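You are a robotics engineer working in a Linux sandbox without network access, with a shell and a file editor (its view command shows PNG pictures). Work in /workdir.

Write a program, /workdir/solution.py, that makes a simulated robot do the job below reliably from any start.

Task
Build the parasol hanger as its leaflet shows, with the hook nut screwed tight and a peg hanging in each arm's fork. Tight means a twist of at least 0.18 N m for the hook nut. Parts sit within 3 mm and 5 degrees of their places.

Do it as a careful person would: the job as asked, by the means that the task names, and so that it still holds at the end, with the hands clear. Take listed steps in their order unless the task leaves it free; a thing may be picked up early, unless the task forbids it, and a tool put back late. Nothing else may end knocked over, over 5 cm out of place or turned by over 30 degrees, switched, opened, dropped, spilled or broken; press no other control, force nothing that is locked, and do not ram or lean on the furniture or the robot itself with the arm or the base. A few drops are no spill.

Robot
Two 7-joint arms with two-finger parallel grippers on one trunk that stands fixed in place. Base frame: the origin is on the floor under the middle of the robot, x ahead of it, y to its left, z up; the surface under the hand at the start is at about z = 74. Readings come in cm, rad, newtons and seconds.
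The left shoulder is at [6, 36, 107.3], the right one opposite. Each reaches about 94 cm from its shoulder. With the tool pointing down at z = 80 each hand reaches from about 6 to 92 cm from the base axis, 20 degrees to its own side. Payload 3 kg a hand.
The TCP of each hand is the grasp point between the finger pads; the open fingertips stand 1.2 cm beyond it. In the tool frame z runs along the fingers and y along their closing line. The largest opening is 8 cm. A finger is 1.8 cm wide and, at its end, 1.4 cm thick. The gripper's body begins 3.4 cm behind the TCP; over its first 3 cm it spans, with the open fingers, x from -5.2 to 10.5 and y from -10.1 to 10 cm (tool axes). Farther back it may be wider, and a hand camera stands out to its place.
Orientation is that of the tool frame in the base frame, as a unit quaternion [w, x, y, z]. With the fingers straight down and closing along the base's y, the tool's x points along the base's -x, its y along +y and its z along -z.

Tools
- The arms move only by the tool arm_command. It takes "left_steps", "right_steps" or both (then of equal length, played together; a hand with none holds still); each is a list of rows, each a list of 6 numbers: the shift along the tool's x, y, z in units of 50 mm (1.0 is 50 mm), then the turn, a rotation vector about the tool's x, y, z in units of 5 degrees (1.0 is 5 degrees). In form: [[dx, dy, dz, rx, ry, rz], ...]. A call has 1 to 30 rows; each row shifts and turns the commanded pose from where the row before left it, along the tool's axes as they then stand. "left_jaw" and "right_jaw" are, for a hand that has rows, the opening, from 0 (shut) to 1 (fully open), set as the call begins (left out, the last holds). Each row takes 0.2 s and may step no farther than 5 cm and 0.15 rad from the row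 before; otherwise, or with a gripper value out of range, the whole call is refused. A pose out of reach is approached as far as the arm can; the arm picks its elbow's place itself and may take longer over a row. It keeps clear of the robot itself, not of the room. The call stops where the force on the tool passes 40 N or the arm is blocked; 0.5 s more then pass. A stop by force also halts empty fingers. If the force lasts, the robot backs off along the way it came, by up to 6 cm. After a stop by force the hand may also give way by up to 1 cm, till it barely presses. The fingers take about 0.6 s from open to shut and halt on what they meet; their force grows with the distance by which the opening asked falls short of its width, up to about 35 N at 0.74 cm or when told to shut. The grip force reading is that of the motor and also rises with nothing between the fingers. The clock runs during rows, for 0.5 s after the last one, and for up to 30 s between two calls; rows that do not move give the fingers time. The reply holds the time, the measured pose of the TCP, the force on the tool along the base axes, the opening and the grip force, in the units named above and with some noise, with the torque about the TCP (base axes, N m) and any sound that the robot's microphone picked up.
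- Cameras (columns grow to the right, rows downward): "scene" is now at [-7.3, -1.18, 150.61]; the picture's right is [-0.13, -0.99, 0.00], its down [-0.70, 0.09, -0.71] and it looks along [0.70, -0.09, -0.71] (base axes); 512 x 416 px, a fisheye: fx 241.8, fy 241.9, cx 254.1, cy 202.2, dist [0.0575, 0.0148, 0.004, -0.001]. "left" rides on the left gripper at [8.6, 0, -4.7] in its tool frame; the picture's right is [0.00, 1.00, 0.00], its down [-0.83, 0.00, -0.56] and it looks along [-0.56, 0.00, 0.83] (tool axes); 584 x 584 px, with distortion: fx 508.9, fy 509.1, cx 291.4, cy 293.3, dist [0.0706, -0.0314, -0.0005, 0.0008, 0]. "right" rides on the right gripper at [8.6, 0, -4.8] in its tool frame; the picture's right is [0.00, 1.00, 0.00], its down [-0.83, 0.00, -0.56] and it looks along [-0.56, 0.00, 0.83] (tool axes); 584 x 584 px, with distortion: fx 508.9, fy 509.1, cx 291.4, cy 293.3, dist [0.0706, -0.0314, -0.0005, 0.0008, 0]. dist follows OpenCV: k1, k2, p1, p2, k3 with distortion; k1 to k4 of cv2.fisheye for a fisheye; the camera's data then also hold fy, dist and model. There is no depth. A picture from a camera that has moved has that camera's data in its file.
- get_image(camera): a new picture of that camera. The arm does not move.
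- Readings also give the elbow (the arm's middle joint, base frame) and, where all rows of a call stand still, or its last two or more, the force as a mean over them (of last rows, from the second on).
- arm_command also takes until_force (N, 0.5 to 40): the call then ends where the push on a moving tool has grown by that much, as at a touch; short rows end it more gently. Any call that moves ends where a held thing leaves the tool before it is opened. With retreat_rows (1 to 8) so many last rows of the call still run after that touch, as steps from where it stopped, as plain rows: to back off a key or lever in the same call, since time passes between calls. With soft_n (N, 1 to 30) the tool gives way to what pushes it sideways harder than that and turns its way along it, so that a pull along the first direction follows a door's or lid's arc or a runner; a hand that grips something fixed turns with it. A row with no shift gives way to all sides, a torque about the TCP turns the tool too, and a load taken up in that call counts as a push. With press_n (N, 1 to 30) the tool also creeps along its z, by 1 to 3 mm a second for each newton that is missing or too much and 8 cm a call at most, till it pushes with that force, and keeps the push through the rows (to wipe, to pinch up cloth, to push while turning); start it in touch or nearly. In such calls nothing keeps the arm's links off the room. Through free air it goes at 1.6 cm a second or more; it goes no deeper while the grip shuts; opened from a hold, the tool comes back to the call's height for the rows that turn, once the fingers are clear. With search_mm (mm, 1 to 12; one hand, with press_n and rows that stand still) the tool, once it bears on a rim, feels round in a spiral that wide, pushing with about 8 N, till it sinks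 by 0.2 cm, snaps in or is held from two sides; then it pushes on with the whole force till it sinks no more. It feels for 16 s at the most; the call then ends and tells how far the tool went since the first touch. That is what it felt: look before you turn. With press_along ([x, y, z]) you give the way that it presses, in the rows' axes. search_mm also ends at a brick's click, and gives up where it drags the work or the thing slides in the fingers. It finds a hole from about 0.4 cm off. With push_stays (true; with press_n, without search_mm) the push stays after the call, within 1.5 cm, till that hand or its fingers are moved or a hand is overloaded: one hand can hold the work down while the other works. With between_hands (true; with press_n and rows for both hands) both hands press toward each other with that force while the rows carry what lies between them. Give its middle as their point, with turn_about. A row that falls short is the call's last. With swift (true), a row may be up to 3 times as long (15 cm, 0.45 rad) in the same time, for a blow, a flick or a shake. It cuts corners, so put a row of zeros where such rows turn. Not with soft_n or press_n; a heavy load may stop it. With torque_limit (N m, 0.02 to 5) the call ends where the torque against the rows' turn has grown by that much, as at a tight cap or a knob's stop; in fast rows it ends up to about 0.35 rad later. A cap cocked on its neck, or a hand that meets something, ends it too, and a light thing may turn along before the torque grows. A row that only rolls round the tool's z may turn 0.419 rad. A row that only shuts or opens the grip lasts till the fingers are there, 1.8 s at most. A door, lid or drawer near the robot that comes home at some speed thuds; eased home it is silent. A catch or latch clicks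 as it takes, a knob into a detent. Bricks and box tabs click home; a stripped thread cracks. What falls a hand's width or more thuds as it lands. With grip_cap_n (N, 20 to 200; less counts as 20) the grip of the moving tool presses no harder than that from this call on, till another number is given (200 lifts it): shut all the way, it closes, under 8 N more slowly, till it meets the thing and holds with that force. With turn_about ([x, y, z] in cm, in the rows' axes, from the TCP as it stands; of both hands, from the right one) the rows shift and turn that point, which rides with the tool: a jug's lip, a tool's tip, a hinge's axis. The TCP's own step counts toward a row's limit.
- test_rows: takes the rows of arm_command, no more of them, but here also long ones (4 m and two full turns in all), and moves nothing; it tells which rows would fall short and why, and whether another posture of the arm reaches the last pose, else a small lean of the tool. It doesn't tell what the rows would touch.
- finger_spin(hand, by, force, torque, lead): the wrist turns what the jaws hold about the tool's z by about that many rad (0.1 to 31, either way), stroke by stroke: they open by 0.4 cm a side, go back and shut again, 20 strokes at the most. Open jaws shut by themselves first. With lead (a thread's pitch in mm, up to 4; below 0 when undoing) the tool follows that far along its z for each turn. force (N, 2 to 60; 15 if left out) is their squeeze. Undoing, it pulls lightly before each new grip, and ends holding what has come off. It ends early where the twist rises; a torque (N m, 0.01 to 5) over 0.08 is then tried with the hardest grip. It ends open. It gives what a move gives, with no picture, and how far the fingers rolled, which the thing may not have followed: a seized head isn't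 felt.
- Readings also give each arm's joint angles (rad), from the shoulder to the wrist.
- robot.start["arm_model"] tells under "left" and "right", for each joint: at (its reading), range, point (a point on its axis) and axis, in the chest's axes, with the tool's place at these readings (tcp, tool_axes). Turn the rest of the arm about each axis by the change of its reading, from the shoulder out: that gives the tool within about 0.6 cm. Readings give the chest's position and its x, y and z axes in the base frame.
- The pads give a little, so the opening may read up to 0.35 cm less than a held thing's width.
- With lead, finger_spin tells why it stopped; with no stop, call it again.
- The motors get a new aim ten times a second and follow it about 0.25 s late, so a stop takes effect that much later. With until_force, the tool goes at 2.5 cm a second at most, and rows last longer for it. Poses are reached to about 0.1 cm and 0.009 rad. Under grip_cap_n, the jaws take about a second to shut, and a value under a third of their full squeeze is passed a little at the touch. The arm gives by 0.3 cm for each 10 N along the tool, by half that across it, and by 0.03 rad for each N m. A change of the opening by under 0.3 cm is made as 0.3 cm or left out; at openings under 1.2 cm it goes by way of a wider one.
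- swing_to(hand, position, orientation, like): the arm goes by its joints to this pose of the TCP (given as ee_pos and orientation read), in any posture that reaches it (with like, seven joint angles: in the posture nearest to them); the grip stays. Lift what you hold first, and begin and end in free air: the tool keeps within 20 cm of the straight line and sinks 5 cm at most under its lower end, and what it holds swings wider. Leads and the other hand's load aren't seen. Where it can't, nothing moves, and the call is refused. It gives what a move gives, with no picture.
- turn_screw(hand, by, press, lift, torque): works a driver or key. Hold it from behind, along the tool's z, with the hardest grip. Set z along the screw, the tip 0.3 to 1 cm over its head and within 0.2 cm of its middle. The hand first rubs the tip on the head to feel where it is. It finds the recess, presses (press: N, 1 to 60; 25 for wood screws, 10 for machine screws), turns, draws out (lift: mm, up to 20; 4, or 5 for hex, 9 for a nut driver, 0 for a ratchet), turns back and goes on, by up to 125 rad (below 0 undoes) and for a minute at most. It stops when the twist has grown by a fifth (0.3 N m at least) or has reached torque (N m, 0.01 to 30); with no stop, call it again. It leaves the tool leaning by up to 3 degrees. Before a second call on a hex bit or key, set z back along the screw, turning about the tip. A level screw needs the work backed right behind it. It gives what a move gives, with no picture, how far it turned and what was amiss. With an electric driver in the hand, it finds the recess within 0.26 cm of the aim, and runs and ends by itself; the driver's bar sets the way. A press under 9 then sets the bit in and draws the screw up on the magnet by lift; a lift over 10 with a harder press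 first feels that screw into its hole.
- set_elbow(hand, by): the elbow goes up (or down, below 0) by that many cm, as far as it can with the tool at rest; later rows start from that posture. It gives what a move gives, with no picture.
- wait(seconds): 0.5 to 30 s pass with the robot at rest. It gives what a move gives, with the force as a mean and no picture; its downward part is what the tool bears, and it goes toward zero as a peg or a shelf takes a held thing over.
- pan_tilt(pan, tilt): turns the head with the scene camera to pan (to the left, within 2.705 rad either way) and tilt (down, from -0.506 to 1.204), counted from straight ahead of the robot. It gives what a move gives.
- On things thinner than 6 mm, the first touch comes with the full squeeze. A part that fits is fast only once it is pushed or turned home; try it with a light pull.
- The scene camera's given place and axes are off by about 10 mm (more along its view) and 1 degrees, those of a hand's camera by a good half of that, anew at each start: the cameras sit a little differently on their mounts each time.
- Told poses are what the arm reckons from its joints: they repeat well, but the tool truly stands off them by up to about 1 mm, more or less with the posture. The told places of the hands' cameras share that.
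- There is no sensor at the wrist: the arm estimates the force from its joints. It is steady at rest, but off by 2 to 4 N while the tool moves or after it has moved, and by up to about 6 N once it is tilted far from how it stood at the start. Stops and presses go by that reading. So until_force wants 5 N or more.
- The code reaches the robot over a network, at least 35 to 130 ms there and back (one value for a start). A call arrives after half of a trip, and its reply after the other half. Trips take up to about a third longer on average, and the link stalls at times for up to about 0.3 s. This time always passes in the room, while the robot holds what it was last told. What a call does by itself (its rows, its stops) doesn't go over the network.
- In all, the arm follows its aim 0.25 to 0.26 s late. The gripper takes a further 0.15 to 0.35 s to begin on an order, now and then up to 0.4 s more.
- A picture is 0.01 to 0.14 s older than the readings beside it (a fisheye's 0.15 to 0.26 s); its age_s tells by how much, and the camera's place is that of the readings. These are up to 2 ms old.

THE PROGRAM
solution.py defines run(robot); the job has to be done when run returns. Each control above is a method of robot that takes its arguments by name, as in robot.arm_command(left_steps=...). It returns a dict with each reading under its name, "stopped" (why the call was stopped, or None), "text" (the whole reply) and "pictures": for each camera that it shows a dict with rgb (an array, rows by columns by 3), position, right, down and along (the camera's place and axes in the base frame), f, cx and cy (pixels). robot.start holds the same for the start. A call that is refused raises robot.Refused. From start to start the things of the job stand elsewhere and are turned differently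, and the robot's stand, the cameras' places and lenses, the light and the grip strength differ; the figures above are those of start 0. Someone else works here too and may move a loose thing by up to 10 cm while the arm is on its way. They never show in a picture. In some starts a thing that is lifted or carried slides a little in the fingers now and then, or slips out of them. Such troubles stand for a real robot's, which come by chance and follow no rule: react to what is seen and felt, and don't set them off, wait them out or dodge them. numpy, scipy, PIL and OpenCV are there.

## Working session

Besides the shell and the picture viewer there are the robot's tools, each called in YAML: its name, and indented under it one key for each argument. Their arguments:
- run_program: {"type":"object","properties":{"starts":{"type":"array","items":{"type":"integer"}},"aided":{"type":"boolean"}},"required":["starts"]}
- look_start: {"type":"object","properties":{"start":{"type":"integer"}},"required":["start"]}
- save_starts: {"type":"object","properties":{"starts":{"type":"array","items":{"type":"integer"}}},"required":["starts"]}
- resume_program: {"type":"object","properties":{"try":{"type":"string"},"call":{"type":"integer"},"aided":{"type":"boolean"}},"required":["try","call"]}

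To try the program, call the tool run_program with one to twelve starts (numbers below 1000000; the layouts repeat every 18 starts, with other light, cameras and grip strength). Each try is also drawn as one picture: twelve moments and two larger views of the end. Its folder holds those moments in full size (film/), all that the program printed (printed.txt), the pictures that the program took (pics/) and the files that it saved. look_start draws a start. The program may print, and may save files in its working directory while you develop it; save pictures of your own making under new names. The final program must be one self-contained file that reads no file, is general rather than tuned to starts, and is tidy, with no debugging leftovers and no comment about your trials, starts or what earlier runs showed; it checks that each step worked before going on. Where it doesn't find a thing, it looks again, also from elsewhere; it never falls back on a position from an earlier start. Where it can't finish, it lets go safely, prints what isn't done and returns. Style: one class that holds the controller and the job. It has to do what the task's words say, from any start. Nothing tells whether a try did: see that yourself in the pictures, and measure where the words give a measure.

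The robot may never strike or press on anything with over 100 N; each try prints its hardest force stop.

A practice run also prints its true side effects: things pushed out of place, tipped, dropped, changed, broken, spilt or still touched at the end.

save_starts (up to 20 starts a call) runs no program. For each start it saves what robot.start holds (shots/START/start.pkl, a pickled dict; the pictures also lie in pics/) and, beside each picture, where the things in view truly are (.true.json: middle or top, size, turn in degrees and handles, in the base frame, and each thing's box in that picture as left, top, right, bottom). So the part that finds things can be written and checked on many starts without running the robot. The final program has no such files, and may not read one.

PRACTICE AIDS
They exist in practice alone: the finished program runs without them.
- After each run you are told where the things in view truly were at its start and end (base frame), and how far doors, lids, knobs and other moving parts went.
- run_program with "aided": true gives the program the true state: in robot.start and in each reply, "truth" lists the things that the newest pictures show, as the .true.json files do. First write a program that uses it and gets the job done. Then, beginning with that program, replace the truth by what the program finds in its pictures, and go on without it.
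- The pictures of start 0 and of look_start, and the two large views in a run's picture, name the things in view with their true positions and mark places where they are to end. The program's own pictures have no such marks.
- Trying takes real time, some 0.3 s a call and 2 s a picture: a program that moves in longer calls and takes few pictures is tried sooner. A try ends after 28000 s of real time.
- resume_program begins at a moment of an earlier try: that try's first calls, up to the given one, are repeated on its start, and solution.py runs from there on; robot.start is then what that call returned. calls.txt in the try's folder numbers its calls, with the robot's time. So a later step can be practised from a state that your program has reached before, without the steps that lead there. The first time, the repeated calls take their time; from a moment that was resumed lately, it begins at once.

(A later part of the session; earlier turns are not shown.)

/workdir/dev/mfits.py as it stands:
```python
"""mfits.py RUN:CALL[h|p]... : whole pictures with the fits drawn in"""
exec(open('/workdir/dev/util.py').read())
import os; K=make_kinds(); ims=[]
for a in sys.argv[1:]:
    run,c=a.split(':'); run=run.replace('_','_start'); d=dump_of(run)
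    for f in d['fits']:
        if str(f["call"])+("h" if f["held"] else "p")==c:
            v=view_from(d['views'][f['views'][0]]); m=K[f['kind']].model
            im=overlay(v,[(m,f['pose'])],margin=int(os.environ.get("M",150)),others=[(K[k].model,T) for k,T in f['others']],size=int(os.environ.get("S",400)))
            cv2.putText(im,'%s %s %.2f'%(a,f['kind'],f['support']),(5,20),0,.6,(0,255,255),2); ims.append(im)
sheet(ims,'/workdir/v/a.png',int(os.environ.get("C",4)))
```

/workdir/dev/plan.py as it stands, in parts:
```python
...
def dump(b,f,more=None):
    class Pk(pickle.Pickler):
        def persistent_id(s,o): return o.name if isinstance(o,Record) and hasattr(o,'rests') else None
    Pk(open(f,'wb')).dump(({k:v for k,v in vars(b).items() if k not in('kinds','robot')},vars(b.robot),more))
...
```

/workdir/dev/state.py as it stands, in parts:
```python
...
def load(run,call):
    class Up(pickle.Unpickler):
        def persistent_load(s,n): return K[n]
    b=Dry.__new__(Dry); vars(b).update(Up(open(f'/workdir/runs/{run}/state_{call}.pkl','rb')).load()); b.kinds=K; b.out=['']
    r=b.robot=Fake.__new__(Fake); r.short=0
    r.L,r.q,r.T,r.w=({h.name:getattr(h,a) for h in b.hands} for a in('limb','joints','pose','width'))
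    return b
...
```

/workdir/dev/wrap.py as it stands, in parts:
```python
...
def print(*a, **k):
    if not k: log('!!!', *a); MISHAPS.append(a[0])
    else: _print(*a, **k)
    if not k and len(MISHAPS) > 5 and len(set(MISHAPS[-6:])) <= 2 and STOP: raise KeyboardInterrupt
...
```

View /workdir/v/a.png

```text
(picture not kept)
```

```bash
cd /workdir; cat src/30_vision.py src/10_solids.py
```

```text
# ---------------------------------------------------------------- pictures

PAD_CORNER = (1.31, 0.78, 0.665)    # the outer corner of a pad's dark side face, from the TCP of the shut hand


def make_view(picture, camera, hidden=()):
    """A picture ready for measuring; camera is its pose and hidden lists (model, pose) before it."""
    rgb = cv2.GaussianBlur(picture["rgb"].astype(np.float32), (0, 0), 0.7)
    red, green, blue = cv2.split(rgb)
    total = red + green + blue + 30
    grain = np.median(np.abs(green - cv2.GaussianBlur(green, (0, 0), 1.5))[::3, ::3])
    tints = {"blue": np.clip((np.minimum(blue, 1.4 * green) - red) / total / 0.1 - 0.3, 0, 1),
             "pink": np.clip((red + blue - 2 * green) / total / 0.1 - 0.9, 0, 1) * (red > blue)}
    tints["pale"] = (np.clip(1.3 - (red - blue) / total / 0.16, 0, 1) * np.clip(total / 40 - 3.2, 0, 1)
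                     * (1 - tints["blue"]) * (1 - tints["pink"]))
    return Record(rgb=rgb, tints=tints, faint=1.2 + 5 * grain, camera=camera, hidden=list(hidden),
                  lens=np.array([[picture["f"], 0, picture["cx"]], [0, picture["fy"], picture["cy"]], [0, 0, 1]]),
                  dist=np.asarray(picture["dist"], float), size=np.array(rgb.shape[1::-1]))


def project(view, points):
    """The pixels of points and their depths along the view."""
    local = apply(inv(view.camera), points)
    x, y = np.clip(local[:, :2] / np.maximum(local[:, 2:], 1e-3), -1.2, 1.2).T
    k1, k2, p1, p2, k3 = view.dist
    r2 = x * x + y * y
    gain = 1 + r2 * (k1 + r2 * (k2 + r2 * k3))
    bent = np.column_stack([x * gain + 2 * p1 * x * y + p2 * (r2 + 2 * x * x),
                            y * gain + 2 * p2 * x * y + p1 * (r2 + 2 * y * y)])
    return bent * view.lens.diagonal()[:2] + view.lens[:2, 2], local[:, 2]


def sight_lines(view, pixels):
    """The directions of pixels in the camera's own axes, scaled to a depth of 1."""
    flat = cv2.undistortPoints(np.asarray(pixels, float).reshape(-1, 1, 2), view.lens, view.dist)[:, 0]
    return np.column_stack([flat, np.ones(len(flat))])


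def on_plane(view, pixels, height):
    """Where the sight lines through pixels meet the level plane at that height."""
    rays = sight_lines(view, pixels) @ view.camera[:3, :3].T
    return view.camera[:3, 3] + rays * (height - view.camera[2, 3]) / np.minimum(rays[:, 2:], -1e-3)


def in_picture(view, pixels, depths, border=4):
    return (depths > 1) & np.all((pixels > border) & (pixels < view.size - 1 - border), axis=1)


def pick_values(image, pixels):
    flat = np.asarray(pixels, np.float32).reshape(len(pixels), -1, 2)
    values = cv2.remap(image, flat[..., 0], flat[..., 1], cv2.INTER_LINEAR, borderMode=cv2.BORDER_REPLICATE)
    return values.reshape(np.shape(pixels)[:-1] + image.shape[2:])


def unhidden(view, points, others=()):
    """Which points no finger and none of the other (model, pose) pairs hides from the camera."""
    free = np.ones(len(points), bool)
    eye = view.camera[:3, 3]
    for model, pose in [(m, view.camera @ p) for m, p in view.hidden] + list(others):
        back = inv(pose)
        way, middle = unit(points - eye), apply(pose, model.middle) - eye
        near = np.flatnonzero(free & (norm(np.cross(way, middle), axis=1) < model.radius))
        if len(near):
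            free[near] = first_hit(model, apply(back, eye), apply(back, points[near])) > 0.998
    return free


def outline(view, model, pose, others=(), spacing=3.0):
    """The points on a model's edges that a view shows, or None if there are hardly any."""
    eye = apply(inv(pose), view.camera[:3, 3])
    sight = unit(eye - model.point)
    face1, face2 = np.sum(sight * model.n1, axis=1), np.sum(sight * model.n2, axis=1)
    index = np.flatnonzero((face1 * face2 < 0) | (model.sharp & (face1 > 0) & (face2 > 0)))
    points = apply(pose, model.point[index])
    pixels, depths = project(view, points)
    along = project(view, apply(pose, model.point[index] + 0.01 * model.tangent[index]))[0] - pixels
    keep = np.flatnonzero(in_picture(view, pixels, depths) & (norm(along, axis=1) * depths > 1.0))
    keep = keep[first_hit(model, eye, model.point[index[keep]]) > 0.998]
    cells = np.floor(pixels[keep] / spacing) @ (1, 4096)
    keep = keep[np.unique(cells, return_index=True)[1]]
    keep = keep[unhidden(view, points[keep], others)]
    if len(keep) < 6:
        return None
    index, pixels, depths = index[keep], pixels[keep], depths[keep]
    normal = unit(along[keep] @ [[0, 1], [-1, 0]])
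    bulge = project(view, apply(pose, model.point[index] + 0.01 * (model.n1 + model.n2)[index]))[0] - pixels
    normal *= np.where(np.sum(bulge * normal, axis=1) < 0, -1, 1)[:, None]
    beside = points[keep] + (normal @ view.camera[:3, :2].T) * depths[:, None] * 3 / view.lens[0, 0]
    rim = np.isinf(first_hit(model, eye, apply(inv(pose), beside)))
    return Record(point=model.point[index], pixel=pixels, normal=normal, rim=rim)


def edge_peaks(view, line, reach, tint):
    """Offsets along each outline point's normal at which the picture has an edge, and their merits."""
    steps = np.arange(-reach - 2, reach + 2.1, 0.5)
    grid = line.pixel[:, None] + steps[:, None] * line.normal[:, None]
    side = line.normal[:, None] @ [[0, 1], [-1, 0]]
    strips = np.stack([pick_values(view.rgb, grid + k * side) for k in (-2, -0.7, 0.7, 2)])
    slopes = strips[:, :, 2:] - strips[:, :, :-2]
    mean = slopes.mean(axis=0)
    strength = norm(mean, axis=-1)
    before, here, after = strength[:, 2:-4], strength[:, 3:-3], strength[:, 4:-2]
    offsets = steps[4:-4] + 0.25 * np.clip((after - before) / np.maximum(2 * here - before - after, 1e-6), -1, 1)
    aligned = np.clip(1.5 - 1.5 * norm(slopes - mean, axis=-1).mean(axis=0)[:, 3:-3] / (here + 1e-6), 0, 1)
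    merit = ((here >= before) & (here > after)) * aligned * here ** 2 / (here ** 2 + (2 * view.faint) ** 2)
    if tint:
        colour = pick_values(view.tints[tint], grid)
        inside, outside = colour[:, :-8], colour[:, 8:]
        merit *= 0.05 + 0.95 * np.where(line.rim[:, None], inside * (1 - 0.7 * outside), np.maximum(inside, outside))
    return offsets, merit


def fit(views, model, guess, spread, others=(), reach=10, axes=None, pivot=None, spacing=3.0):
    """Lays a model onto the edges in views.

    spread holds how far the guess may be off: three shifts (cm) of the pivot and three turns
    (degrees), along axes (the base's if left out). Returns the pose, the share of the outline that
    the pictures support, the number of outline points, a merit made of both by which to rank fits,
    and the covariance in the terms of spread.
    """
    axes = np.eye(3) if axes is None else axes[:3, :3]
    centre = apply(guess, model.middle if pivot is None else pivot)
    prior = np.diag(1 / np.r_[spread[:3], np.radians(spread[3:])] ** 2)
    state, pose, normal_matrix = np.zeros(6), guess, prior
    widths = [w for w in (24, 14, 8, 4.5) if w < reach] + [2.5, 1.5]
    for width in [reach] + widths + [None]:
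        seen = []
        for view in views:
            line = outline(view, model, pose, others, spacing * (1 if (width or 0) < 5 else 1.7))
            if line is not None:
                seen.append((view, line, *edge_peaks(view, line, max(width or 0, 2.5), model.tint)))
        if not seen:
            return Record(pose=guess, support=0.0, count=0, merit=-9.0, covariance=inv(prior))
        if width is None:
            break
        for _ in range(4):
            normal_matrix, gradient = prior.copy(), -prior @ state
            for view, line, offsets, merit in seen:
                points = apply(pose, line.point)
                pixels, depths = project(view, points)
                at = np.sum((pixels - line.pixel) * line.normal, axis=1)[:, None]
                chance = merit * np.exp(-0.5 * ((offsets - at) / (0.45 * width)) ** 2)
                total = chance.sum(axis=1)
                error = np.sum(chance * (offsets - at), axis=1) / (total + 1e-9)
                weight = total / (total + 0.25) / max(1.0, 0.35 * width) ** 2 * min(1, 80 / len(total))
                flat = apply(inv(view.camera), points)[:, :2] / depths[:, None]
                pull = np.column_stack([line.normal, -np.sum(line.normal * flat, axis=1)])
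                pull = pull @ view.camera[:3, :3].T * (view.lens[0, 0] / depths[:, None])
                jacobian = np.hstack([pull @ axes, np.cross(points - centre - axes @ state[:3], pull) @ axes])
                normal_matrix += jacobian.T @ (weight[:, None] * jacobian)
                gradient += jacobian.T @ (weight * error)
            state += np.linalg.solve(normal_matrix, gradient)
            pose = shift(*(axes @ state[:3])) @ twist(axes @ state[3:], centre) @ guess
    hits = np.concatenate([(merit * (np.abs(offsets) < 1.1)).max(axis=1) for _, _, offsets, merit in seen])
    return Record(pose=pose, support=hits.mean(), count=len(hits), merit=(hits.mean() - 0.25) * np.sqrt(len(hits)),
                  covariance=inv(normal_matrix))


def best_of(results):
    return max(results, key=lambda result: result.merit)


def doubled(x, y):
    """Directions with their angles doubled, so that opposite ones agree and crossing ones cancel."""
    return np.stack([x * x - y * y, 2 * x * y], axis=-1)


def alignments(view, model, guess, others, reach):
    """The guess, shifted across a view by up to reach (cm) to where its outline runs along edges."""
    line = outline(view, model, guess, others, 8)
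    if line is None:
        return []
    dx, dy = cv2.Sobel(view.rgb, -1, 1, 0) / 4, cv2.Sobel(view.rgb, -1, 0, 1) / 4
    edges = cv2.GaussianBlur(doubled(dx, dy).sum(axis=2), (0, 0), 1.5)
    edges /= cv2.GaussianBlur((dx * dx + dy * dy).sum(axis=2), (0, 0), 1.5)[..., None] + (2 * view.faint) ** 2
    if model.tint:
        edges *= cv2.dilate(view.tints[model.tint], np.ones((9, 9)))[..., None]
    scale = view.lens[0, 0] / np.mean(project(view, apply(guess, line.point))[1])
    steps = np.arange(-reach * scale, reach * scale, 2)
    shifts = np.stack(np.meshgrid(steps, steps), axis=-1)
    score = sum(pick_values(edges, pixel + shifts) @ way for pixel, way in zip(line.pixel, doubled(*line.normal.T)))
    peaks = score == cv2.dilate(score, np.ones((7, 7)))
    return [shift(*(view.camera[:3, :2] @ offset / scale)) @ guess for offset in shifts[peaks][np.argsort(-score[peaks])[:3]]]


def finger_model(width):
    """The two fingers as the hand's camera sees them, in the tool's frame."""
    y = width / 2
    return solid(mirrored(np.vstack([box((-1.35, 1.35), (y, y + 1.3), (0.7,)), box((-1.35, 1.35), (y, y + 1.4), (-0.7,)),
                                     box((-0.9, 0.9), (y, y + 1.3), (1.1,))]), Y)
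                 + mirrored(np.vstack([box((-1.35, 1.35), (y, y + 1.4), (-0.7,)), box((-1.35, 1.35), (y, y + 3), (-3.4,))]), Y))


def pad_offset(view, width):
    """Where the finger pads seem to be, for a view whose camera is given in the tool's frame."""
    x, y, z = PAD_CORNER
    model = solid(mirrored(box((x - 0.3, x), (width / 2, width / 2 + y), (z - 1.41, z)), Y))
    keep = np.all(np.abs(model.point + (0, 0, 2)) > (x - 0.01, width / 2 + 0.25, z + 0.75), axis=1)
    for name in ("point", "tangent", "n1", "n2", "sharp"):
        setattr(model, name, getattr(model, name)[keep])
    grey = np.log(cv2.GaussianBlur(view.rgb.sum(axis=2), (0, 0), 2) + 30)
    offsets = np.mgrid[-1.8:1.81:0.1, -1.8:1.81:0.1, -3:3.01:0.2].reshape(3, -1).T @ view.camera[:3, :3].T
    contrast = np.zeros(len(offsets))
    for point, outward in zip(model.point[:24], unit((model.n1 + model.n2) * (0, 1, 1))):
        outside, inside = (pick_values(grey, project(view, point + step * outward + offsets)[0].reshape(37, -1, 2))
                           for step in (0.12, -0.12))
        contrast += np.clip(outside - inside, -1, 0.7).ravel()
    return fit([view], model, shift(*offsets[contrast.argmax()]), (0.3, 0.3, 0.3, 0.01, 0.01, 0.01), reach=8)


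# ---------------------------------------------------------------- solid models

def box(xs, ys, zs):
    return np.array(list(product(xs, ys, zs)), float)


def lathe(*rings, sides=48):
    """A convex body of revolution about z from (radius, height) pairs."""
    angles = np.arange(sides) * 2 * np.pi / sides
    return np.array([(r * np.cos(a), r * np.sin(a), z) for r, z in rings for a in angles])


def square(*rings):
    """A convex body of square section from (half width, height) pairs."""
    return np.vstack([box((-r, r), (-r, r), (z,)) for r, z in rings])


def mirrored(piece, axis):
    return [piece, piece * (1 - 2 * axis)]


def rod(a, b, radius):
    a, b = np.array(a, float), np.array(b, float)
    along = unit(b - a)
    return apply(frame(a, np.column_stack([np.cross(Y, along), Y, along])),
                 lathe((radius, 0), (radius, norm(b - a)), sides=20))


def solid(pieces, mouths=(), tint=None):
    """A model made of convex pieces, with points along its edges and over its skin.

    A mouth is the outline of an opening in a face, given with that face's normal.
    """
    planes, edges, skin = [], [], []
    for piece in pieces:
        hull = ConvexHull(piece)
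        face = np.argmax(hull.equations[:, :3] @ hull.equations[:, :3].T > 1 - 1e-7, axis=1)
        planes.append(hull.equations[np.unique(face)])
        for i, (corners, neighbours) in enumerate(zip(hull.simplices, hull.neighbors)):
            for k, j in enumerate(neighbours):
                if i < j and face[i] != face[j]:
                    edges.append((*piece[np.delete(corners, k)], *hull.equations[[i, j], :3]))
            a, b, c = piece[corners]
            steps = int(max(norm(b - a), norm(c - a), norm(c - b)) / 0.5) + 1
            u, v = np.mgrid[:steps + 1, :steps + 1].reshape(2, -1, 1) / steps
            skin.append((a + u * (b - a) + v * (c - a))[(u + v)[:, 0] <= 1 + 1e-9])
    model = Record(planes=np.vstack(planes), first=np.cumsum([0] + [len(p) for p in planes[:-1]]),
                   pieces=pieces, corners=np.vstack(pieces), tint=tint)
    samples = []
    for a, b, n1, n2 in edges + [(a, b, normal, unit(ring.mean(0) - (a + b) / 2))
                                 for ring, normal in mouths for a, b in zip(ring, np.roll(ring, 1, 0))]:
        count = int(norm(b - a) / 0.06) + 1
        points = a + (np.arange(count)[:, None] + 0.5) / count * (b - a)
        samples.append(np.hstack([points, np.tile(np.r_[unit(b - a), n1, n2], (count, 1))]))
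    samples = np.vstack(samples)
    point, n1, n2 = samples[:, :3], samples[:, 6:9], samples[:, 9:]
    keep = np.ones(len(point), bool)
    for a, b in ((n1, n2), (n2, n1)):
        outward = unit(b - a * np.sum(a * b, axis=1, keepdims=True))
        keep &= depth_in(model, point + 0.02 * outward - 0.002 * a) < 0
    keep |= np.any([cKDTree(ring).query(point)[0] < norm(ring[0] - ring[1]) for ring, _ in mouths], axis=0) & (
        np.arange(len(point)) >= sum(int(norm(e[1] - e[0]) / 0.06) + 1 for e in edges))
    order = np.random.default_rng(0).permutation(np.flatnonzero(keep))
    model.point, model.tangent, model.n1, model.n2 = np.split(samples[order], 4, axis=1)
    model.sharp = np.sum(model.n1 * model.n2, axis=1) < 0.85
    skin = np.vstack(skin)
    skin = skin[np.argsort(-norm(skin - skin.mean(0), axis=1))]
    model.skin = skin[np.unique(np.floor(skin / 0.5), axis=0, return_index=True)[1]]
    model.middle = (model.corners.min(0) + model.corners.max(0)) / 2
    model.radius = norm(model.corners - model.middle, axis=1).max()
    return model


def depth_in(model, points):
    """How deep points lie in a model; below 0 they are at least that far outside it."""
    heights = points @ model.planes[:, :3].T + model.planes[:, 3]
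    return -np.maximum.reduceat(heights, model.first, axis=1).min(axis=1)


def first_hit(model, eye, points):
    """The share of the way from the eye to each point at which the model is met, or infinity."""
    slope = (points - eye) @ model.planes[:, :3].T
    slope[np.abs(slope) < 1e-12] = 1e-12
    share = -(model.planes[:, :3] @ eye + model.planes[:, 3]) / slope
    enter = np.maximum.reduceat(np.where(slope < 0, share, 0), model.first, axis=1)
    leave = np.minimum.reduceat(np.where(slope > 0, share, np.inf), model.first, axis=1)
    return np.where(enter < leave - 1e-5, enter, np.inf).min(axis=1)
```

```bash
cd /workdir; ls runs/025_start55/film; cat dev/util.py | head -70; cat dev/refit.py; python - <<'E'
import pickle
d=pickle.load(open('/workdir/runs/025_start55/dump.pkl','rb'))
last=None
for v in d['views']:
    s=[(t['centre'],t['yaw'],t['tilt']) for t in v['truth'] or [] if 'hook' in t['name']]
    if s and s!=last and v['call']>840: print(v['call'],s)
    last=s or last
E
```

```text
00_0s.png
01_48s.png
02_146s.png
03_248s.png
04_414s.png
05_634s.png
06_962s.png
07_1185s.png
08_1458s.png
09_1818s.png
10_2355s.png
11_2874s.png
import glob,pickle,sys,time
from itertools import combinations
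exec(compile(''.join(open(f).read() for f in sorted(glob.glob('/workdir/src/*.py'))),'/workdir/dev/all.py','exec')); open('/workdir/dev/all.py','w').write(''.join(open(f).read() for f in sorted(glob.glob('/workdir/src/*.py'))))
np.set_printoptions(precision=3,suppress=True,linewidth=170)
def loadview(f,he):
    p=pickle.load(open(f,'rb'))['pic']
    cam=frame(p['position'],np.column_stack([p['right'],p['down'],p['along']]))@shift(*he[3:])@twist(he[:3])
    v=make_view(p,cam); v.raw=p['rgb']; return v
def overlay(view,items,zoom=3,margin=25,others=(),size=None):
    lines=[outline(view,m,T,others,spacing=4) for m,T in items]; lines=[l for l in lines if l is not None]
    if not lines: return cv2.resize(np.ascontiguousarray(view.raw[::-1,::-1,::-1]),(size or 584,)*2)
    px=np.vstack([l.pixel for l in lines]); lo=np.maximum(px.min(0)-margin,0).astype(int); hi=np.minimum(px.max(0)+margin,584).astype(int)
    if size: zoom=size/max(hi-lo)
    im=cv2.resize(np.ascontiguousarray(view.raw[lo[1]:hi[1],lo[0]:hi[0],::-1]),None,fx=zoom,fy=zoom,interpolation=cv2.INTER_CUBIC)
    for l in lines:
        for p,r in zip(l.pixel,l.rim):
            q=((p-lo+.5)*zoom-.5)*16
            cv2.circle(im,(int(q[0]),int(q[1])),14,(0,0,255) if r else (0,255,0),-1,cv2.LINE_AA,4)
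    return np.ascontiguousarray(im[::-1,::-1])
def sheet(ims,out,cols=3):
    H=max(i.shape[0] for i in ims);W=max(i.shape[1] for i in ims)
    ims=[cv2.copyMakeBorder(i,0,H-i.shape[0],0,W-i.shape[1],0) for i in ims]
    while len(ims)%cols: ims.append(np.zeros_like(ims[0]))
    cv2.imwrite(out,np.vstack([np.hstack(ims[i:i+cols]) for i in range(0,len(ims),cols)]))
def measure(build,P,free,views,T,spread,rounds=(8,5,3,2,1.5,1.5),verbose=True):
    """joint fit of dimensions, pose and small per-view corrections"""
    P=dict(P); n=len(views); m=len(free); E=np.zeros((n,6)); cams=[v.camera.copy() for v in views]
    T0=T; st=np.zeros(6)
    for w in rounds:
        M=build(P); Ms=[build({**P,k:P[k]+.01}) for k in free]
        key=lambda M:np.hstack([M.point,.3*(M.n1+M.n2)])
        trees=[cKDTree(key(x)) for x in Ms]; t0=cKDTree(M.point)
        N=m+6+6*n; H=np.zeros((N,N)); g=np.zeros(N); c=apply(T,M.middle); errs=[]
        for i,v in enumerate(views):
            l=outline(v,M,T,spacing=3)
            if l is None: continue
            off,mer=edge_peaks(v,l,max(w,2.5),M.tint); ch=mer*np.exp(-.5*(off/(.45*w))**2); tot=ch.sum(1)
            e=(ch*off).sum(1)/(tot+1e-9); wt=tot/(tot+.25); errs+=list(e[wt>.6])
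            pts=apply(T,l.point); _,d=project(v,pts); fl=apply(inv(v.camera),pts)[:,:2]/d[:,None]
            pull=np.c_[l.normal,-(l.normal*fl).sum(1)]@v.camera[:3,:3].T*(509/d[:,None])
            J=np.zeros((len(pts),N)); idx=t0.query(l.point)[1]
            for k,(x,tr) in enumerate(zip(Ms,trees)):
                j=tr.query(key(M)[idx])[1]; dp=x.point[j]-l.point; t=x.tangent[j]; dp-=t*(dp*t).sum(1)[:,None]
                dp[norm(dp,axis=1)>.04]=0
                J[:,k]=((dp/.01)@T[:3,:3].T*pull).sum(1)
            Jp=np.c_[pull,np.cross(pts-c,pull)]; J[:,m:m+6]=Jp; J[:,m+6+6*i:m+12+6*i]=-Jp
            H+=J.T@(wt[:,None]*J); g+=J.T@(wt*e)
        pr=np.r_[[1/.1**2]*m,1/np.r_[spread[:3],np.radians(spread[3:])]**2,np.tile([1/.03**2]*3+[1/.001**2]*3,n)]
        x0=np.r_[np.zeros(m),st,E.ravel()]
        dx=np.linalg.solve(H+np.diag(pr),g-pr*x0); C=inv(H+np.diag(pr))
        for k,a in enumerate(free): P[a]+=dx[k]
        st+=dx[m:m+6]; T=shift(*dx[m:m+3])@twist(dx[m+3:m+6],c)@T; E+=dx[m+6:].reshape(n,6)
        for v,c0,e in zip(views,cams,E): v.camera=shift(*e[:3])@twist(e[3:],c)@c0
    if verbose:
        print('rms',np.std(errs).round(2),'mean',np.mean(errs).round(2),' '.join(f'{a}={P[a]:.3f}({np.sqrt(C[k,k]):.3f})' for k,a in enumerate(free)))
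        print('pos',T[:3,3],'rot',Rotation.from_matrix(T[:3,:3]).as_euler('xyz',True),'viewcorr max',np.abs(E[:,:3]).max(0))
    return P,T
def dump_of(run):
    return pickle.load(open(f'/workdir/runs/{run}/dump.pkl','rb'))
def view_from(d):
    p=dict(d['pic']); p['rgb']=cv2.imdecode(p['rgb'],1)
    v=make_view(p,d['tool']@d['mount'],[(finger_model(d['width']),inv(d['mount']))]); v.raw=p['rgb']; v.tool=d['tool']; return v
"""refit.py KIND RUN... : runs measure() again on the dumped views"""
exec(open('/workdir/dev/util.py').read()); K=make_kinds()
b=HangerBuilder.__new__(HangerBuilder); b.table=74.05
for run in sys.argv[2:]:
    d=dump_of(run); out=[]
    for f in d['fits']:
        k=K[f['kind']]; pick=not f['held'] and tuple(f['spread'])==k.spread
        if f['held'] or not eval(sys.argv[1]): continue
        v=view_from(d['views'][f['views'][0]]); b.things=[Record(kind=K[n],pose=T,lost=False) for n,T in f['others']]
        r=b.measure(Record(kind=k,pose=f['before']),v,f['spread'],k.twins if pick else ())
        if abs(r.support-f['support'])>.03 or not close(r.pose,f['pose'],.1,2): out.append('%d %s %.2f>%.2f (%.2f %.0f)'%(f['call'],k.name,f['support'],r.support,*apart(r.pose,f['pose'])))
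    print(run,'; '.join(out),flush=True)
```

View /workdir/runs/025_start55/film.png

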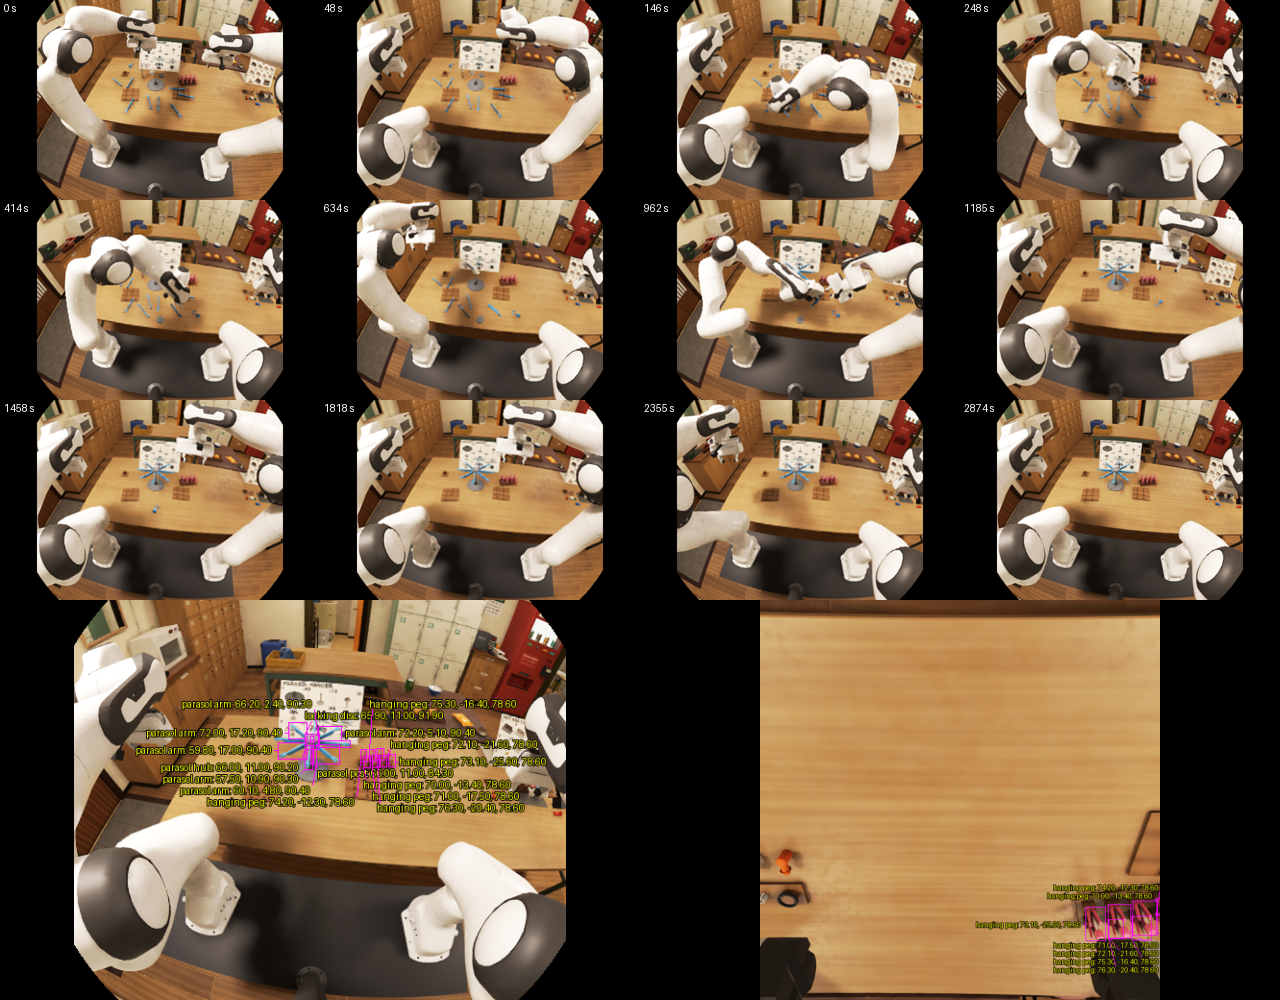

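```bash
cd /workdir; grep -a "#874\|#875" runs/025_start55/log.txt | cut -c1-420; for a in "59 748 763" "67 188 217" "67 272 284" "67 374 379" ; do set -- $a; echo "=== $1"; dev/lg 025_start$1 $2 $3 190 | grep -v 'survey\|CHECKP\|direct_plan\|passing_plan' | tail -32; done
```

```text
   #874 1508.0 swing r   [34.4, 14.19, 83.06] F [-0.5, 0.3, -2.0] Tz 0.05 w 0.0 stopped (right hand): the held thing left the tool; the commanded pose is now the measured one stopped (right hand): the held thing left the tool; the commanded pose is now the measured one dq 0.04
   #875 1509.1 wait r   [34.38, 14.21, 83.06] F [-0.9, 0.2, -1.7] Tz 0.11 w 0.0  heard: thud, thud 
=== 59
 #748 1371.4 l 30 [61.1, -3.94, 98.58] F [0.0, 1.5, 0.4] Tz -0.3 w 5.25 
 #749 1372.9 l 1 {'left_jaw': 0.0} [61.1, -3.94, 98.59] F [0.3, 1.4, 0.9] Tz -0.24 w 0.66 
 #750 1381.9 l 30 {'torque_limit': 0.45} [61.06, -3.96, 98.51] F [0.0, 0.9, 1.8] Tz 0.01 w 0.66 
 #751 1383.2 l 1 {'left_jaw': 0.65} [61.1, -3.94, 98.47] F [0.1, -0.2, 0.1] Tz -0.15 w 5.18 
 #752 1389.8 l 30 [61.07, -3.93, 98.48] F [-1.8, 0.5, -0.5] Tz 0.08 w 5.18 
 #753 1391.7 l 1 {'left_jaw': 0.0} [61.08, -3.92, 98.5] F [-1.2, -1.1, 0.2] Tz -0.01 w 0.66 
 #754 1395.2 l 30 {'torque_limit': 0.45} [61.14, -3.93, 98.46] F [0.9, -0.7, 0.3] Tz 0.41 w 1.06 stopped in row 10 (left hand): the torque grew by the amount asked; the commanded pose is now
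 #755 1396.8 l 1 {'left_jaw': 0.65} [61.14, -3.94, 98.46] F [-0.4, -1.3, 0.3] Tz -0.08 w 5.22 
 #756 1398.5 l 6 [61.08, -3.88, 98.44] F [1.0, 0.2, 0.2] Tz -0.27 w 5.22 
 #757 1399.9 l 1 {'left_jaw': 0.0} [61.08, -3.89, 98.44] F [0.4, 0.3, 0.7] Tz 0.22 w 0.77 
 #758 1404.4 l 30 {'torque_limit': 0.45} [61.1, -3.87, 98.42] F [-0.8, -0.3, 0.8] Tz 0.35 w 1.46 stopped in row 13 (left hand): the torque grew by the amount asked; the commanded pose is now
 #759 1405.5 l 1 {'left_jaw': 0.65} [61.11, -3.87, 98.43] F [-1.1, 0.1, 0.4] Tz -0.04 w 5.15 
> release left [0.00 0.00 5.00|0.0 0.0 0.0]
 #760 1406.3 l 1 {'left_jaw': 0.65} [61.1, -3.88, 98.42] F [-1.3, -0.1, 0.2] Tz -0.04 w 5.15 
 #761 1407.4 l 3 [61.12, -3.85, 103.37] F [0.6, -0.5, 1.6] Tz -0.14 w 5.15 
 = measure disc[61.25 -3.91 91.43|0.2 -0.1 91.4] -> fit[61.03 -3.96 91.37|0.0 0.1 91.4] sup 0.74 n205
> confirm nut[61.03 -3.96 92.25|0.1 0.0 125.4] 
 = measure nut[61.03 -3.96 92.25|0.1 0.0 125.4] -> fit[60.99 -3.87 92.53|0.2 1.1 123.2] sup 0.32 n412
!!! Mishap: the nut did not stay where it was put
=== 67
 #188 401.9 swing r [51.98, -9.97, 88.06] F [0.3, 3.3, -0.3] Tz 0.18 w 3.26 dq 0.03
 = measure_load nut[52.02 -9.78 87.06|-38.7 -17.7 -20.6] -> fit[52.13 -9.66 87.19|-43.2 -22.9 -15.9] sup 0.10 n190
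> grasp left nut[52.02 -9.78 87.06|-38.7 -17.7 -20.6] grip[0.00 0.00 6.65|180.0 0.0 0.0] [-0.02 4.68 5.20|0.0 0.0 0.0]
 #191 407.5 l 1 {'left_jaw': 0.3075} [28.0, 50.0, 116.01] F [-0.7, 0.7, -0.6] Tz 0.05 w 2.36 
 #194 413.4 swing l [52.0, -0.59, 97.24] F [-1.2, -0.7, 2.8] Tz 0.07 w 2.36 dq 0.07
 = measure nut[51.99 -9.79 87.09|-38.7 -17.7 -20.6] -> fit[52.08 -9.90 86.71|-34.9 -16.8 -10.5] sup 0.28 n258
!!! Mishap: the nut is not where it was
> put_aside right
 #200 421.7 swing l [28.0, 50.02, 115.99] F [-1.3, 0.4, 1.7] Tz 0.06 w 2.36 dq 0.00
> set_down right (54)
 #203 428.2 swing r [36.23, 5.3, 83.38] F [-0.2, 2.2, 0.0] Tz 0.02 w 3.26 dq 0.02
 = measure_load nut[36.23 4.78 82.54|-83.1 -26.8 -3.0] -> fit[36.45 4.96 82.43|-84.5 -29.5 24.0] sup 0.46 n192
 #209 437.3 swing r [42.23, -13.73, 83.49] F [1.2, -0.3, -0.9] Tz -0.1 w 3.26 dq 0.02
 = measure_load nut[41.82 -13.48 82.52|-82.9 -26.8 -138.1] -> fit[41.79 -13.54 82.61|-84.1 -25.6 -138.5] sup 0.57 n201
 = line_up right -> seat[41.82 -13.53 75.54|-83.0 -26.8 -138.2] 3.5s
 #212 443.0 r 12 {'uf': 8} [42.24, -13.72, 77.93] F [-0.7, -0.3, -0.6] Tz -0.09 w 3.26 
 #213 445.8 r 11 {'uf': 6} [42.23, -13.76, 76.45] F [2.2, 0.7, 0.6] Tz 0.01 w 3.26 
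> release right [0.00 0.00 7.00|0.0 0.0 0.0]
 #214 446.9 r 1 {'right_jaw': np.float64(0.7447595914197674)} [42.2, -13.74, 76.31] F [1.0, -0.6, -1.0] Tz 0.0 w 5.97 
 #215 448.1 r 3 [42.16, -13.74, 83.27] F [1.6, 2.5, -2.8] Tz -0.04 w 5.97 
> confirm nut[41.82 -13.50 75.52|-83.0 -26.6 -138.1] 
 = measure nut[41.82 -13.50 75.52|-83.0 -26.6 -138.1] -> fit[41.67 -13.78 75.56|-81.3 -26.6 -138.3] sup 0.14 n404
!!! Mishap: the nut did not stay where it was put
=== 67
 #272 567.6 l 9 {'uf': 8} [33.71, -20.13, 76.36] F [-2.1, -0.1, 0.3] Tz 0.0 w 2.65 
 #273 568.7 l 1 {'left_jaw': 0.0} [33.73, -20.13, 76.38] F [-2.4, -0.7, 1.2] Tz -0.03 w 0.97 
 #274 570.3 l 5 [33.75, -20.06, 83.36] F [-1.9, 1.0, 0.0] Tz -0.14 w 0.97 
> set_down left (54)
 #276 573.6 swing l [34.03, 3.5, 83.36] F [0.1, -0.1, 0.4] Tz 0.1 w 0.97 dq 0.03
 = measure_load arm[33.84 3.29 81.03|0.3 0.1 45.3] -> fit[33.94 3.31 81.20|-0.1 2.4 44.8] sup 0.55 n346
 = line_up left -> seat[33.89 3.29 74.01|0.0 0.0 45.0] 1.6s
 #279 579.1 l 12 {'uf': 8} [34.06, 3.39, 77.64] F [-1.1, 0.0, 3.2] Tz 0.06 w 0.97 
 #280 582.3 l 11 {'uf': 6} [34.09, 3.33, 76.35] F [-1.1, -1.0, 1.1] Tz 0.09 w 0.97 STOP11
> release left [0.00 0.00 7.00|0.0 0.0 0.0]
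 #281 583.4 l 1 {'left_jaw': np.float64(0.32875)} [34.05, 3.37, 76.35] F [-0.9, -1.5, -0.4] Tz 0.1 w 2.67 
 #282 584.8 l 3 [34.03, 3.45, 83.33] F [-2.1, -1.8, -0.3] Tz 0.0 w 2.67 
> confirm arm[33.93 3.22 74.19|-0.0 -0.1 45.0] 
 = measure arm[33.93 3.22 74.19|-0.0 -0.1 45.0] -> fit[34.00 3.17 74.32|-0.6 0.4 44.7] sup 0.35 n275
!!! Mishap: the arm did not stay where it was put
=== 67
 #374 771.0 l 3 [71.18, -8.53, 94.83] F [0.2, 0.6, 0.6] Tz -0.13 w 3.16 
 = measure foot[71.18 -9.09 73.99|-0.0 0.3 89.4] -> fit[71.18 -9.13 73.97|-0.1 0.3 89.4] sup 0.85 n549
> confirm post[71.18 -9.13 75.12|-0.3 -0.1 -0.6] 
 = measure post[71.18 -9.13 75.12|-0.3 -0.1 -0.6] -> fit[71.22 -9.15 75.14|-0.3 -0.1 -0.3] sup 0.82 n397
 = misplacement post[71.22 -9.15 75.14|-0.3 -0.1 -0.3] -> 0.04 0.02 0.3 0.0s
> clear_way
> add hub
> grasp left hub[65.76 28.84 74.14|0.8 -1.6 3.8] grip[0.00 0.00 1.91|-180.0 -12.0 -90.0] [0.00 0.00 7.00|0.0 0.0 0.0]
 #378 778.2 l 1 {'left_jaw': 0.9025} [71.18, -8.53, 94.8] F [-0.2, 0.6, 1.1] Tz -0.16 w 7.17 
 #379 779.0 l 1 [71.18, -8.32, 98.11] F [-1.1, -1.8, 0.7] Tz 0.12 w 7.17 
!!! Mishap: the left hand met something as it drew back
```

```bash
cd /workdir; export OMP_NUM_THREADS=1; for a in "69 124 132" "69 297 305" "69 346 354" "56 1072 1079" "63 722 728" ; do set -- $a; echo "=== $1"; dev/lg 025_start$1 $2 $3 190 | grep -v 'survey\|CHECKP\|direct_plan\|passing_plan' | tail -9; done;  M=60 S=400 C=4 python dev/mfits.py 025_59:763p 025_67:190h 025_67:196p 025_67:217p 025_67:284p 025_69:132p 025_69:354p 025_67:66p
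```

```text
=== 69
 = line_up left -> seat[25.40 1.88 73.96|0.0 0.0 -90.0] 1.4s
 #127 251.1 l 12 {'uf': 8} [25.38, -5.11, 77.3] F [0.6, 1.5, 1.6] Tz 0.19 w 0.53 
 #128 253.8 l 11 {'uf': 6} [25.5, -5.15, 76.1] F [0.0, 0.4, 2.1] Tz -0.13 w 0.53 STOP10
> release left [0.00 0.00 7.00|0.0 0.0 0.0]
 #129 255.1 l 1 {'left_jaw': np.float64(0.275)} [25.5, -5.14, 76.1] F [-0.1, 0.6, 1.9] Tz -0.12 w 2.23 
 #130 256.3 l 3 [25.42, -5.06, 83.04] F [0.8, 1.4, 0.6] Tz -0.09 w 2.23 
> confirm arm[25.48 1.86 74.16|-0.1 0.1 -89.9] 
 = measure arm[25.48 1.86 74.16|-0.1 0.1 -89.9] -> fit[24.58 2.16 73.96|-2.4 0.4 -90.8] sup 0.27 n373
!!! Mishap: the arm did not stay where it was put
=== 69
> restage (0)
> restage (13)
 #301 620.1 swing r [27.98, -49.98, 116.01] F [1.7, -2.3, 2.7] Tz 0.07 w 8.0 dq 0.01
> grasp left arm[13.18 -18.08 75.21|-86.2 -0.7 0.7] grip[2.01 -0.46 1.02|-90.0 0.0 -11.3] [0.00 0.00 7.00|0.0 0.0 0.0]
 #302 621.9 l 1 {'left_jaw': np.float64(0.445)} [28.03, 49.99, 116.01] F [-0.2, 0.2, 0.1] Tz -0.03 w 3.59 
 #304 626.1 swing l [42.63, 3.99, 98.9] F [0.4, 2.3, 0.6] Tz -0.1 w 3.59 dq 0.07
 REFUSED swing_to it found no way there; nothing moved
 #305 641.2 l 30 {'uf': 15} [18.76, -16.12, 84.56] F [1.8, 2.4, 1.5] Tz 0.01 w 3.59 left hand out of reach, approached as far as the arm can: row 28 (row 28: the arm would meet the other arm
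!!! Mishap: the left arm was stopped on its way
=== 69
 = line_up right -> seat[20.39 5.99 73.96|0.0 0.0 45.0] 1.3s
 #349 752.5 r 12 {'uf': 8} [23.4, 8.95, 78.22] F [0.7, -0.8, 1.5] Tz 0.0 w 0.5 STOP12
 #350 753.8 r 16 {'uf': 6} [23.42, 9.02, 78.17] F [0.7, -1.7, 3.4] Tz 0.02 w 0.5 STOP3
> release right [0.00 0.00 7.00|0.0 0.0 0.0]
 #351 755.0 r 1 {'right_jaw': 0.3} [23.35, 8.94, 78.17] F [-0.6, -1.7, 3.3] Tz 0.02 w 2.42 
 #352 756.3 r 3 [23.33, 8.97, 85.19] F [0.8, -0.3, 1.1] Tz 0.03 w 2.42 
> confirm arm[20.44 6.07 76.12|0.3 -0.6 44.9] 
 = measure arm[20.44 6.07 76.12|0.3 -0.6 44.9] -> fit[20.36 6.07 74.37|-0.1 -7.9 44.4] sup 0.59 n344
!!! Mishap: the arm did not stay where it was put
=== 56
 #1074 2030.8 swing r [27.95, -50.04, 116.03] F [2.7, -1.1, -1.6] Tz -0.17 w 3.28 dq 0.00
> grasp left peg[71.84 10.80 85.13|-0.9 -1.3 62.8] grip[0.00 0.00 7.70|180.0 0.0 180.0] [0.00 0.00 7.00|0.0 0.0 0.0]
 #1075 2032.1 l 1 {'left_jaw': 0.4125} [28.04, 49.96, 115.98] F [0.3, -0.5, 2.0] Tz 0.13 w 3.3 
 #1077 2038.0 swing l [71.66, 10.7, 99.76] F [-0.2, 0.5, 2.3] Tz 0.07 w 3.3 dq 0.02
 = measure peg[71.84 10.80 85.13|-0.9 -1.3 62.8] -> fit[71.73 10.63 85.05|-1.3 0.3 74.0] sup 0.63 n152
!!! Mishap: the peg needs another grip than was planned
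=== 63
 = measure peg[55.70 -4.25 85.13|-1.0 -0.1 44.4] -> fit[55.77 -4.17 85.12|-0.5 -0.0 44.5] sup 0.68 n250
 = misplacement peg[55.77 -4.17 85.12|-0.5 -0.0 44.5] -> 0.13 -0.01 0.6 0.0s
> add peg
> grasp right peg[77.67 -12.89 74.68|-1.0 0.1 110.2] grip[0.00 0.00 7.70|180.0 0.0 180.0] [0.00 0.00 7.00|0.0 0.0 0.0]
 #724 1338.2 r 1 {'right_jaw': 0.4125} [55.68, -4.08, 97.79] F [-3.1, 1.7, -1.1] Tz -0.03 w 3.28 
 #725 1341.1 swing r [77.56, -12.93, 93.43] F [-1.5, -0.8, -0.2] Tz -0.04 w 3.28 dq 0.03
 #726 1343.5 r 9 {'uf': 10} [77.51, -12.89, 89.34] F [-2.6, -1.6, 0.3] Tz 0.03 w 3.28 
 = measure peg[77.67 -12.89 74.68|-1.0 0.1 110.2] -> fit[77.57 -13.17 74.84|-0.4 1.0 99.6] sup 0.54 n254
!!! Mishap: the peg needs another grip than was planned
```

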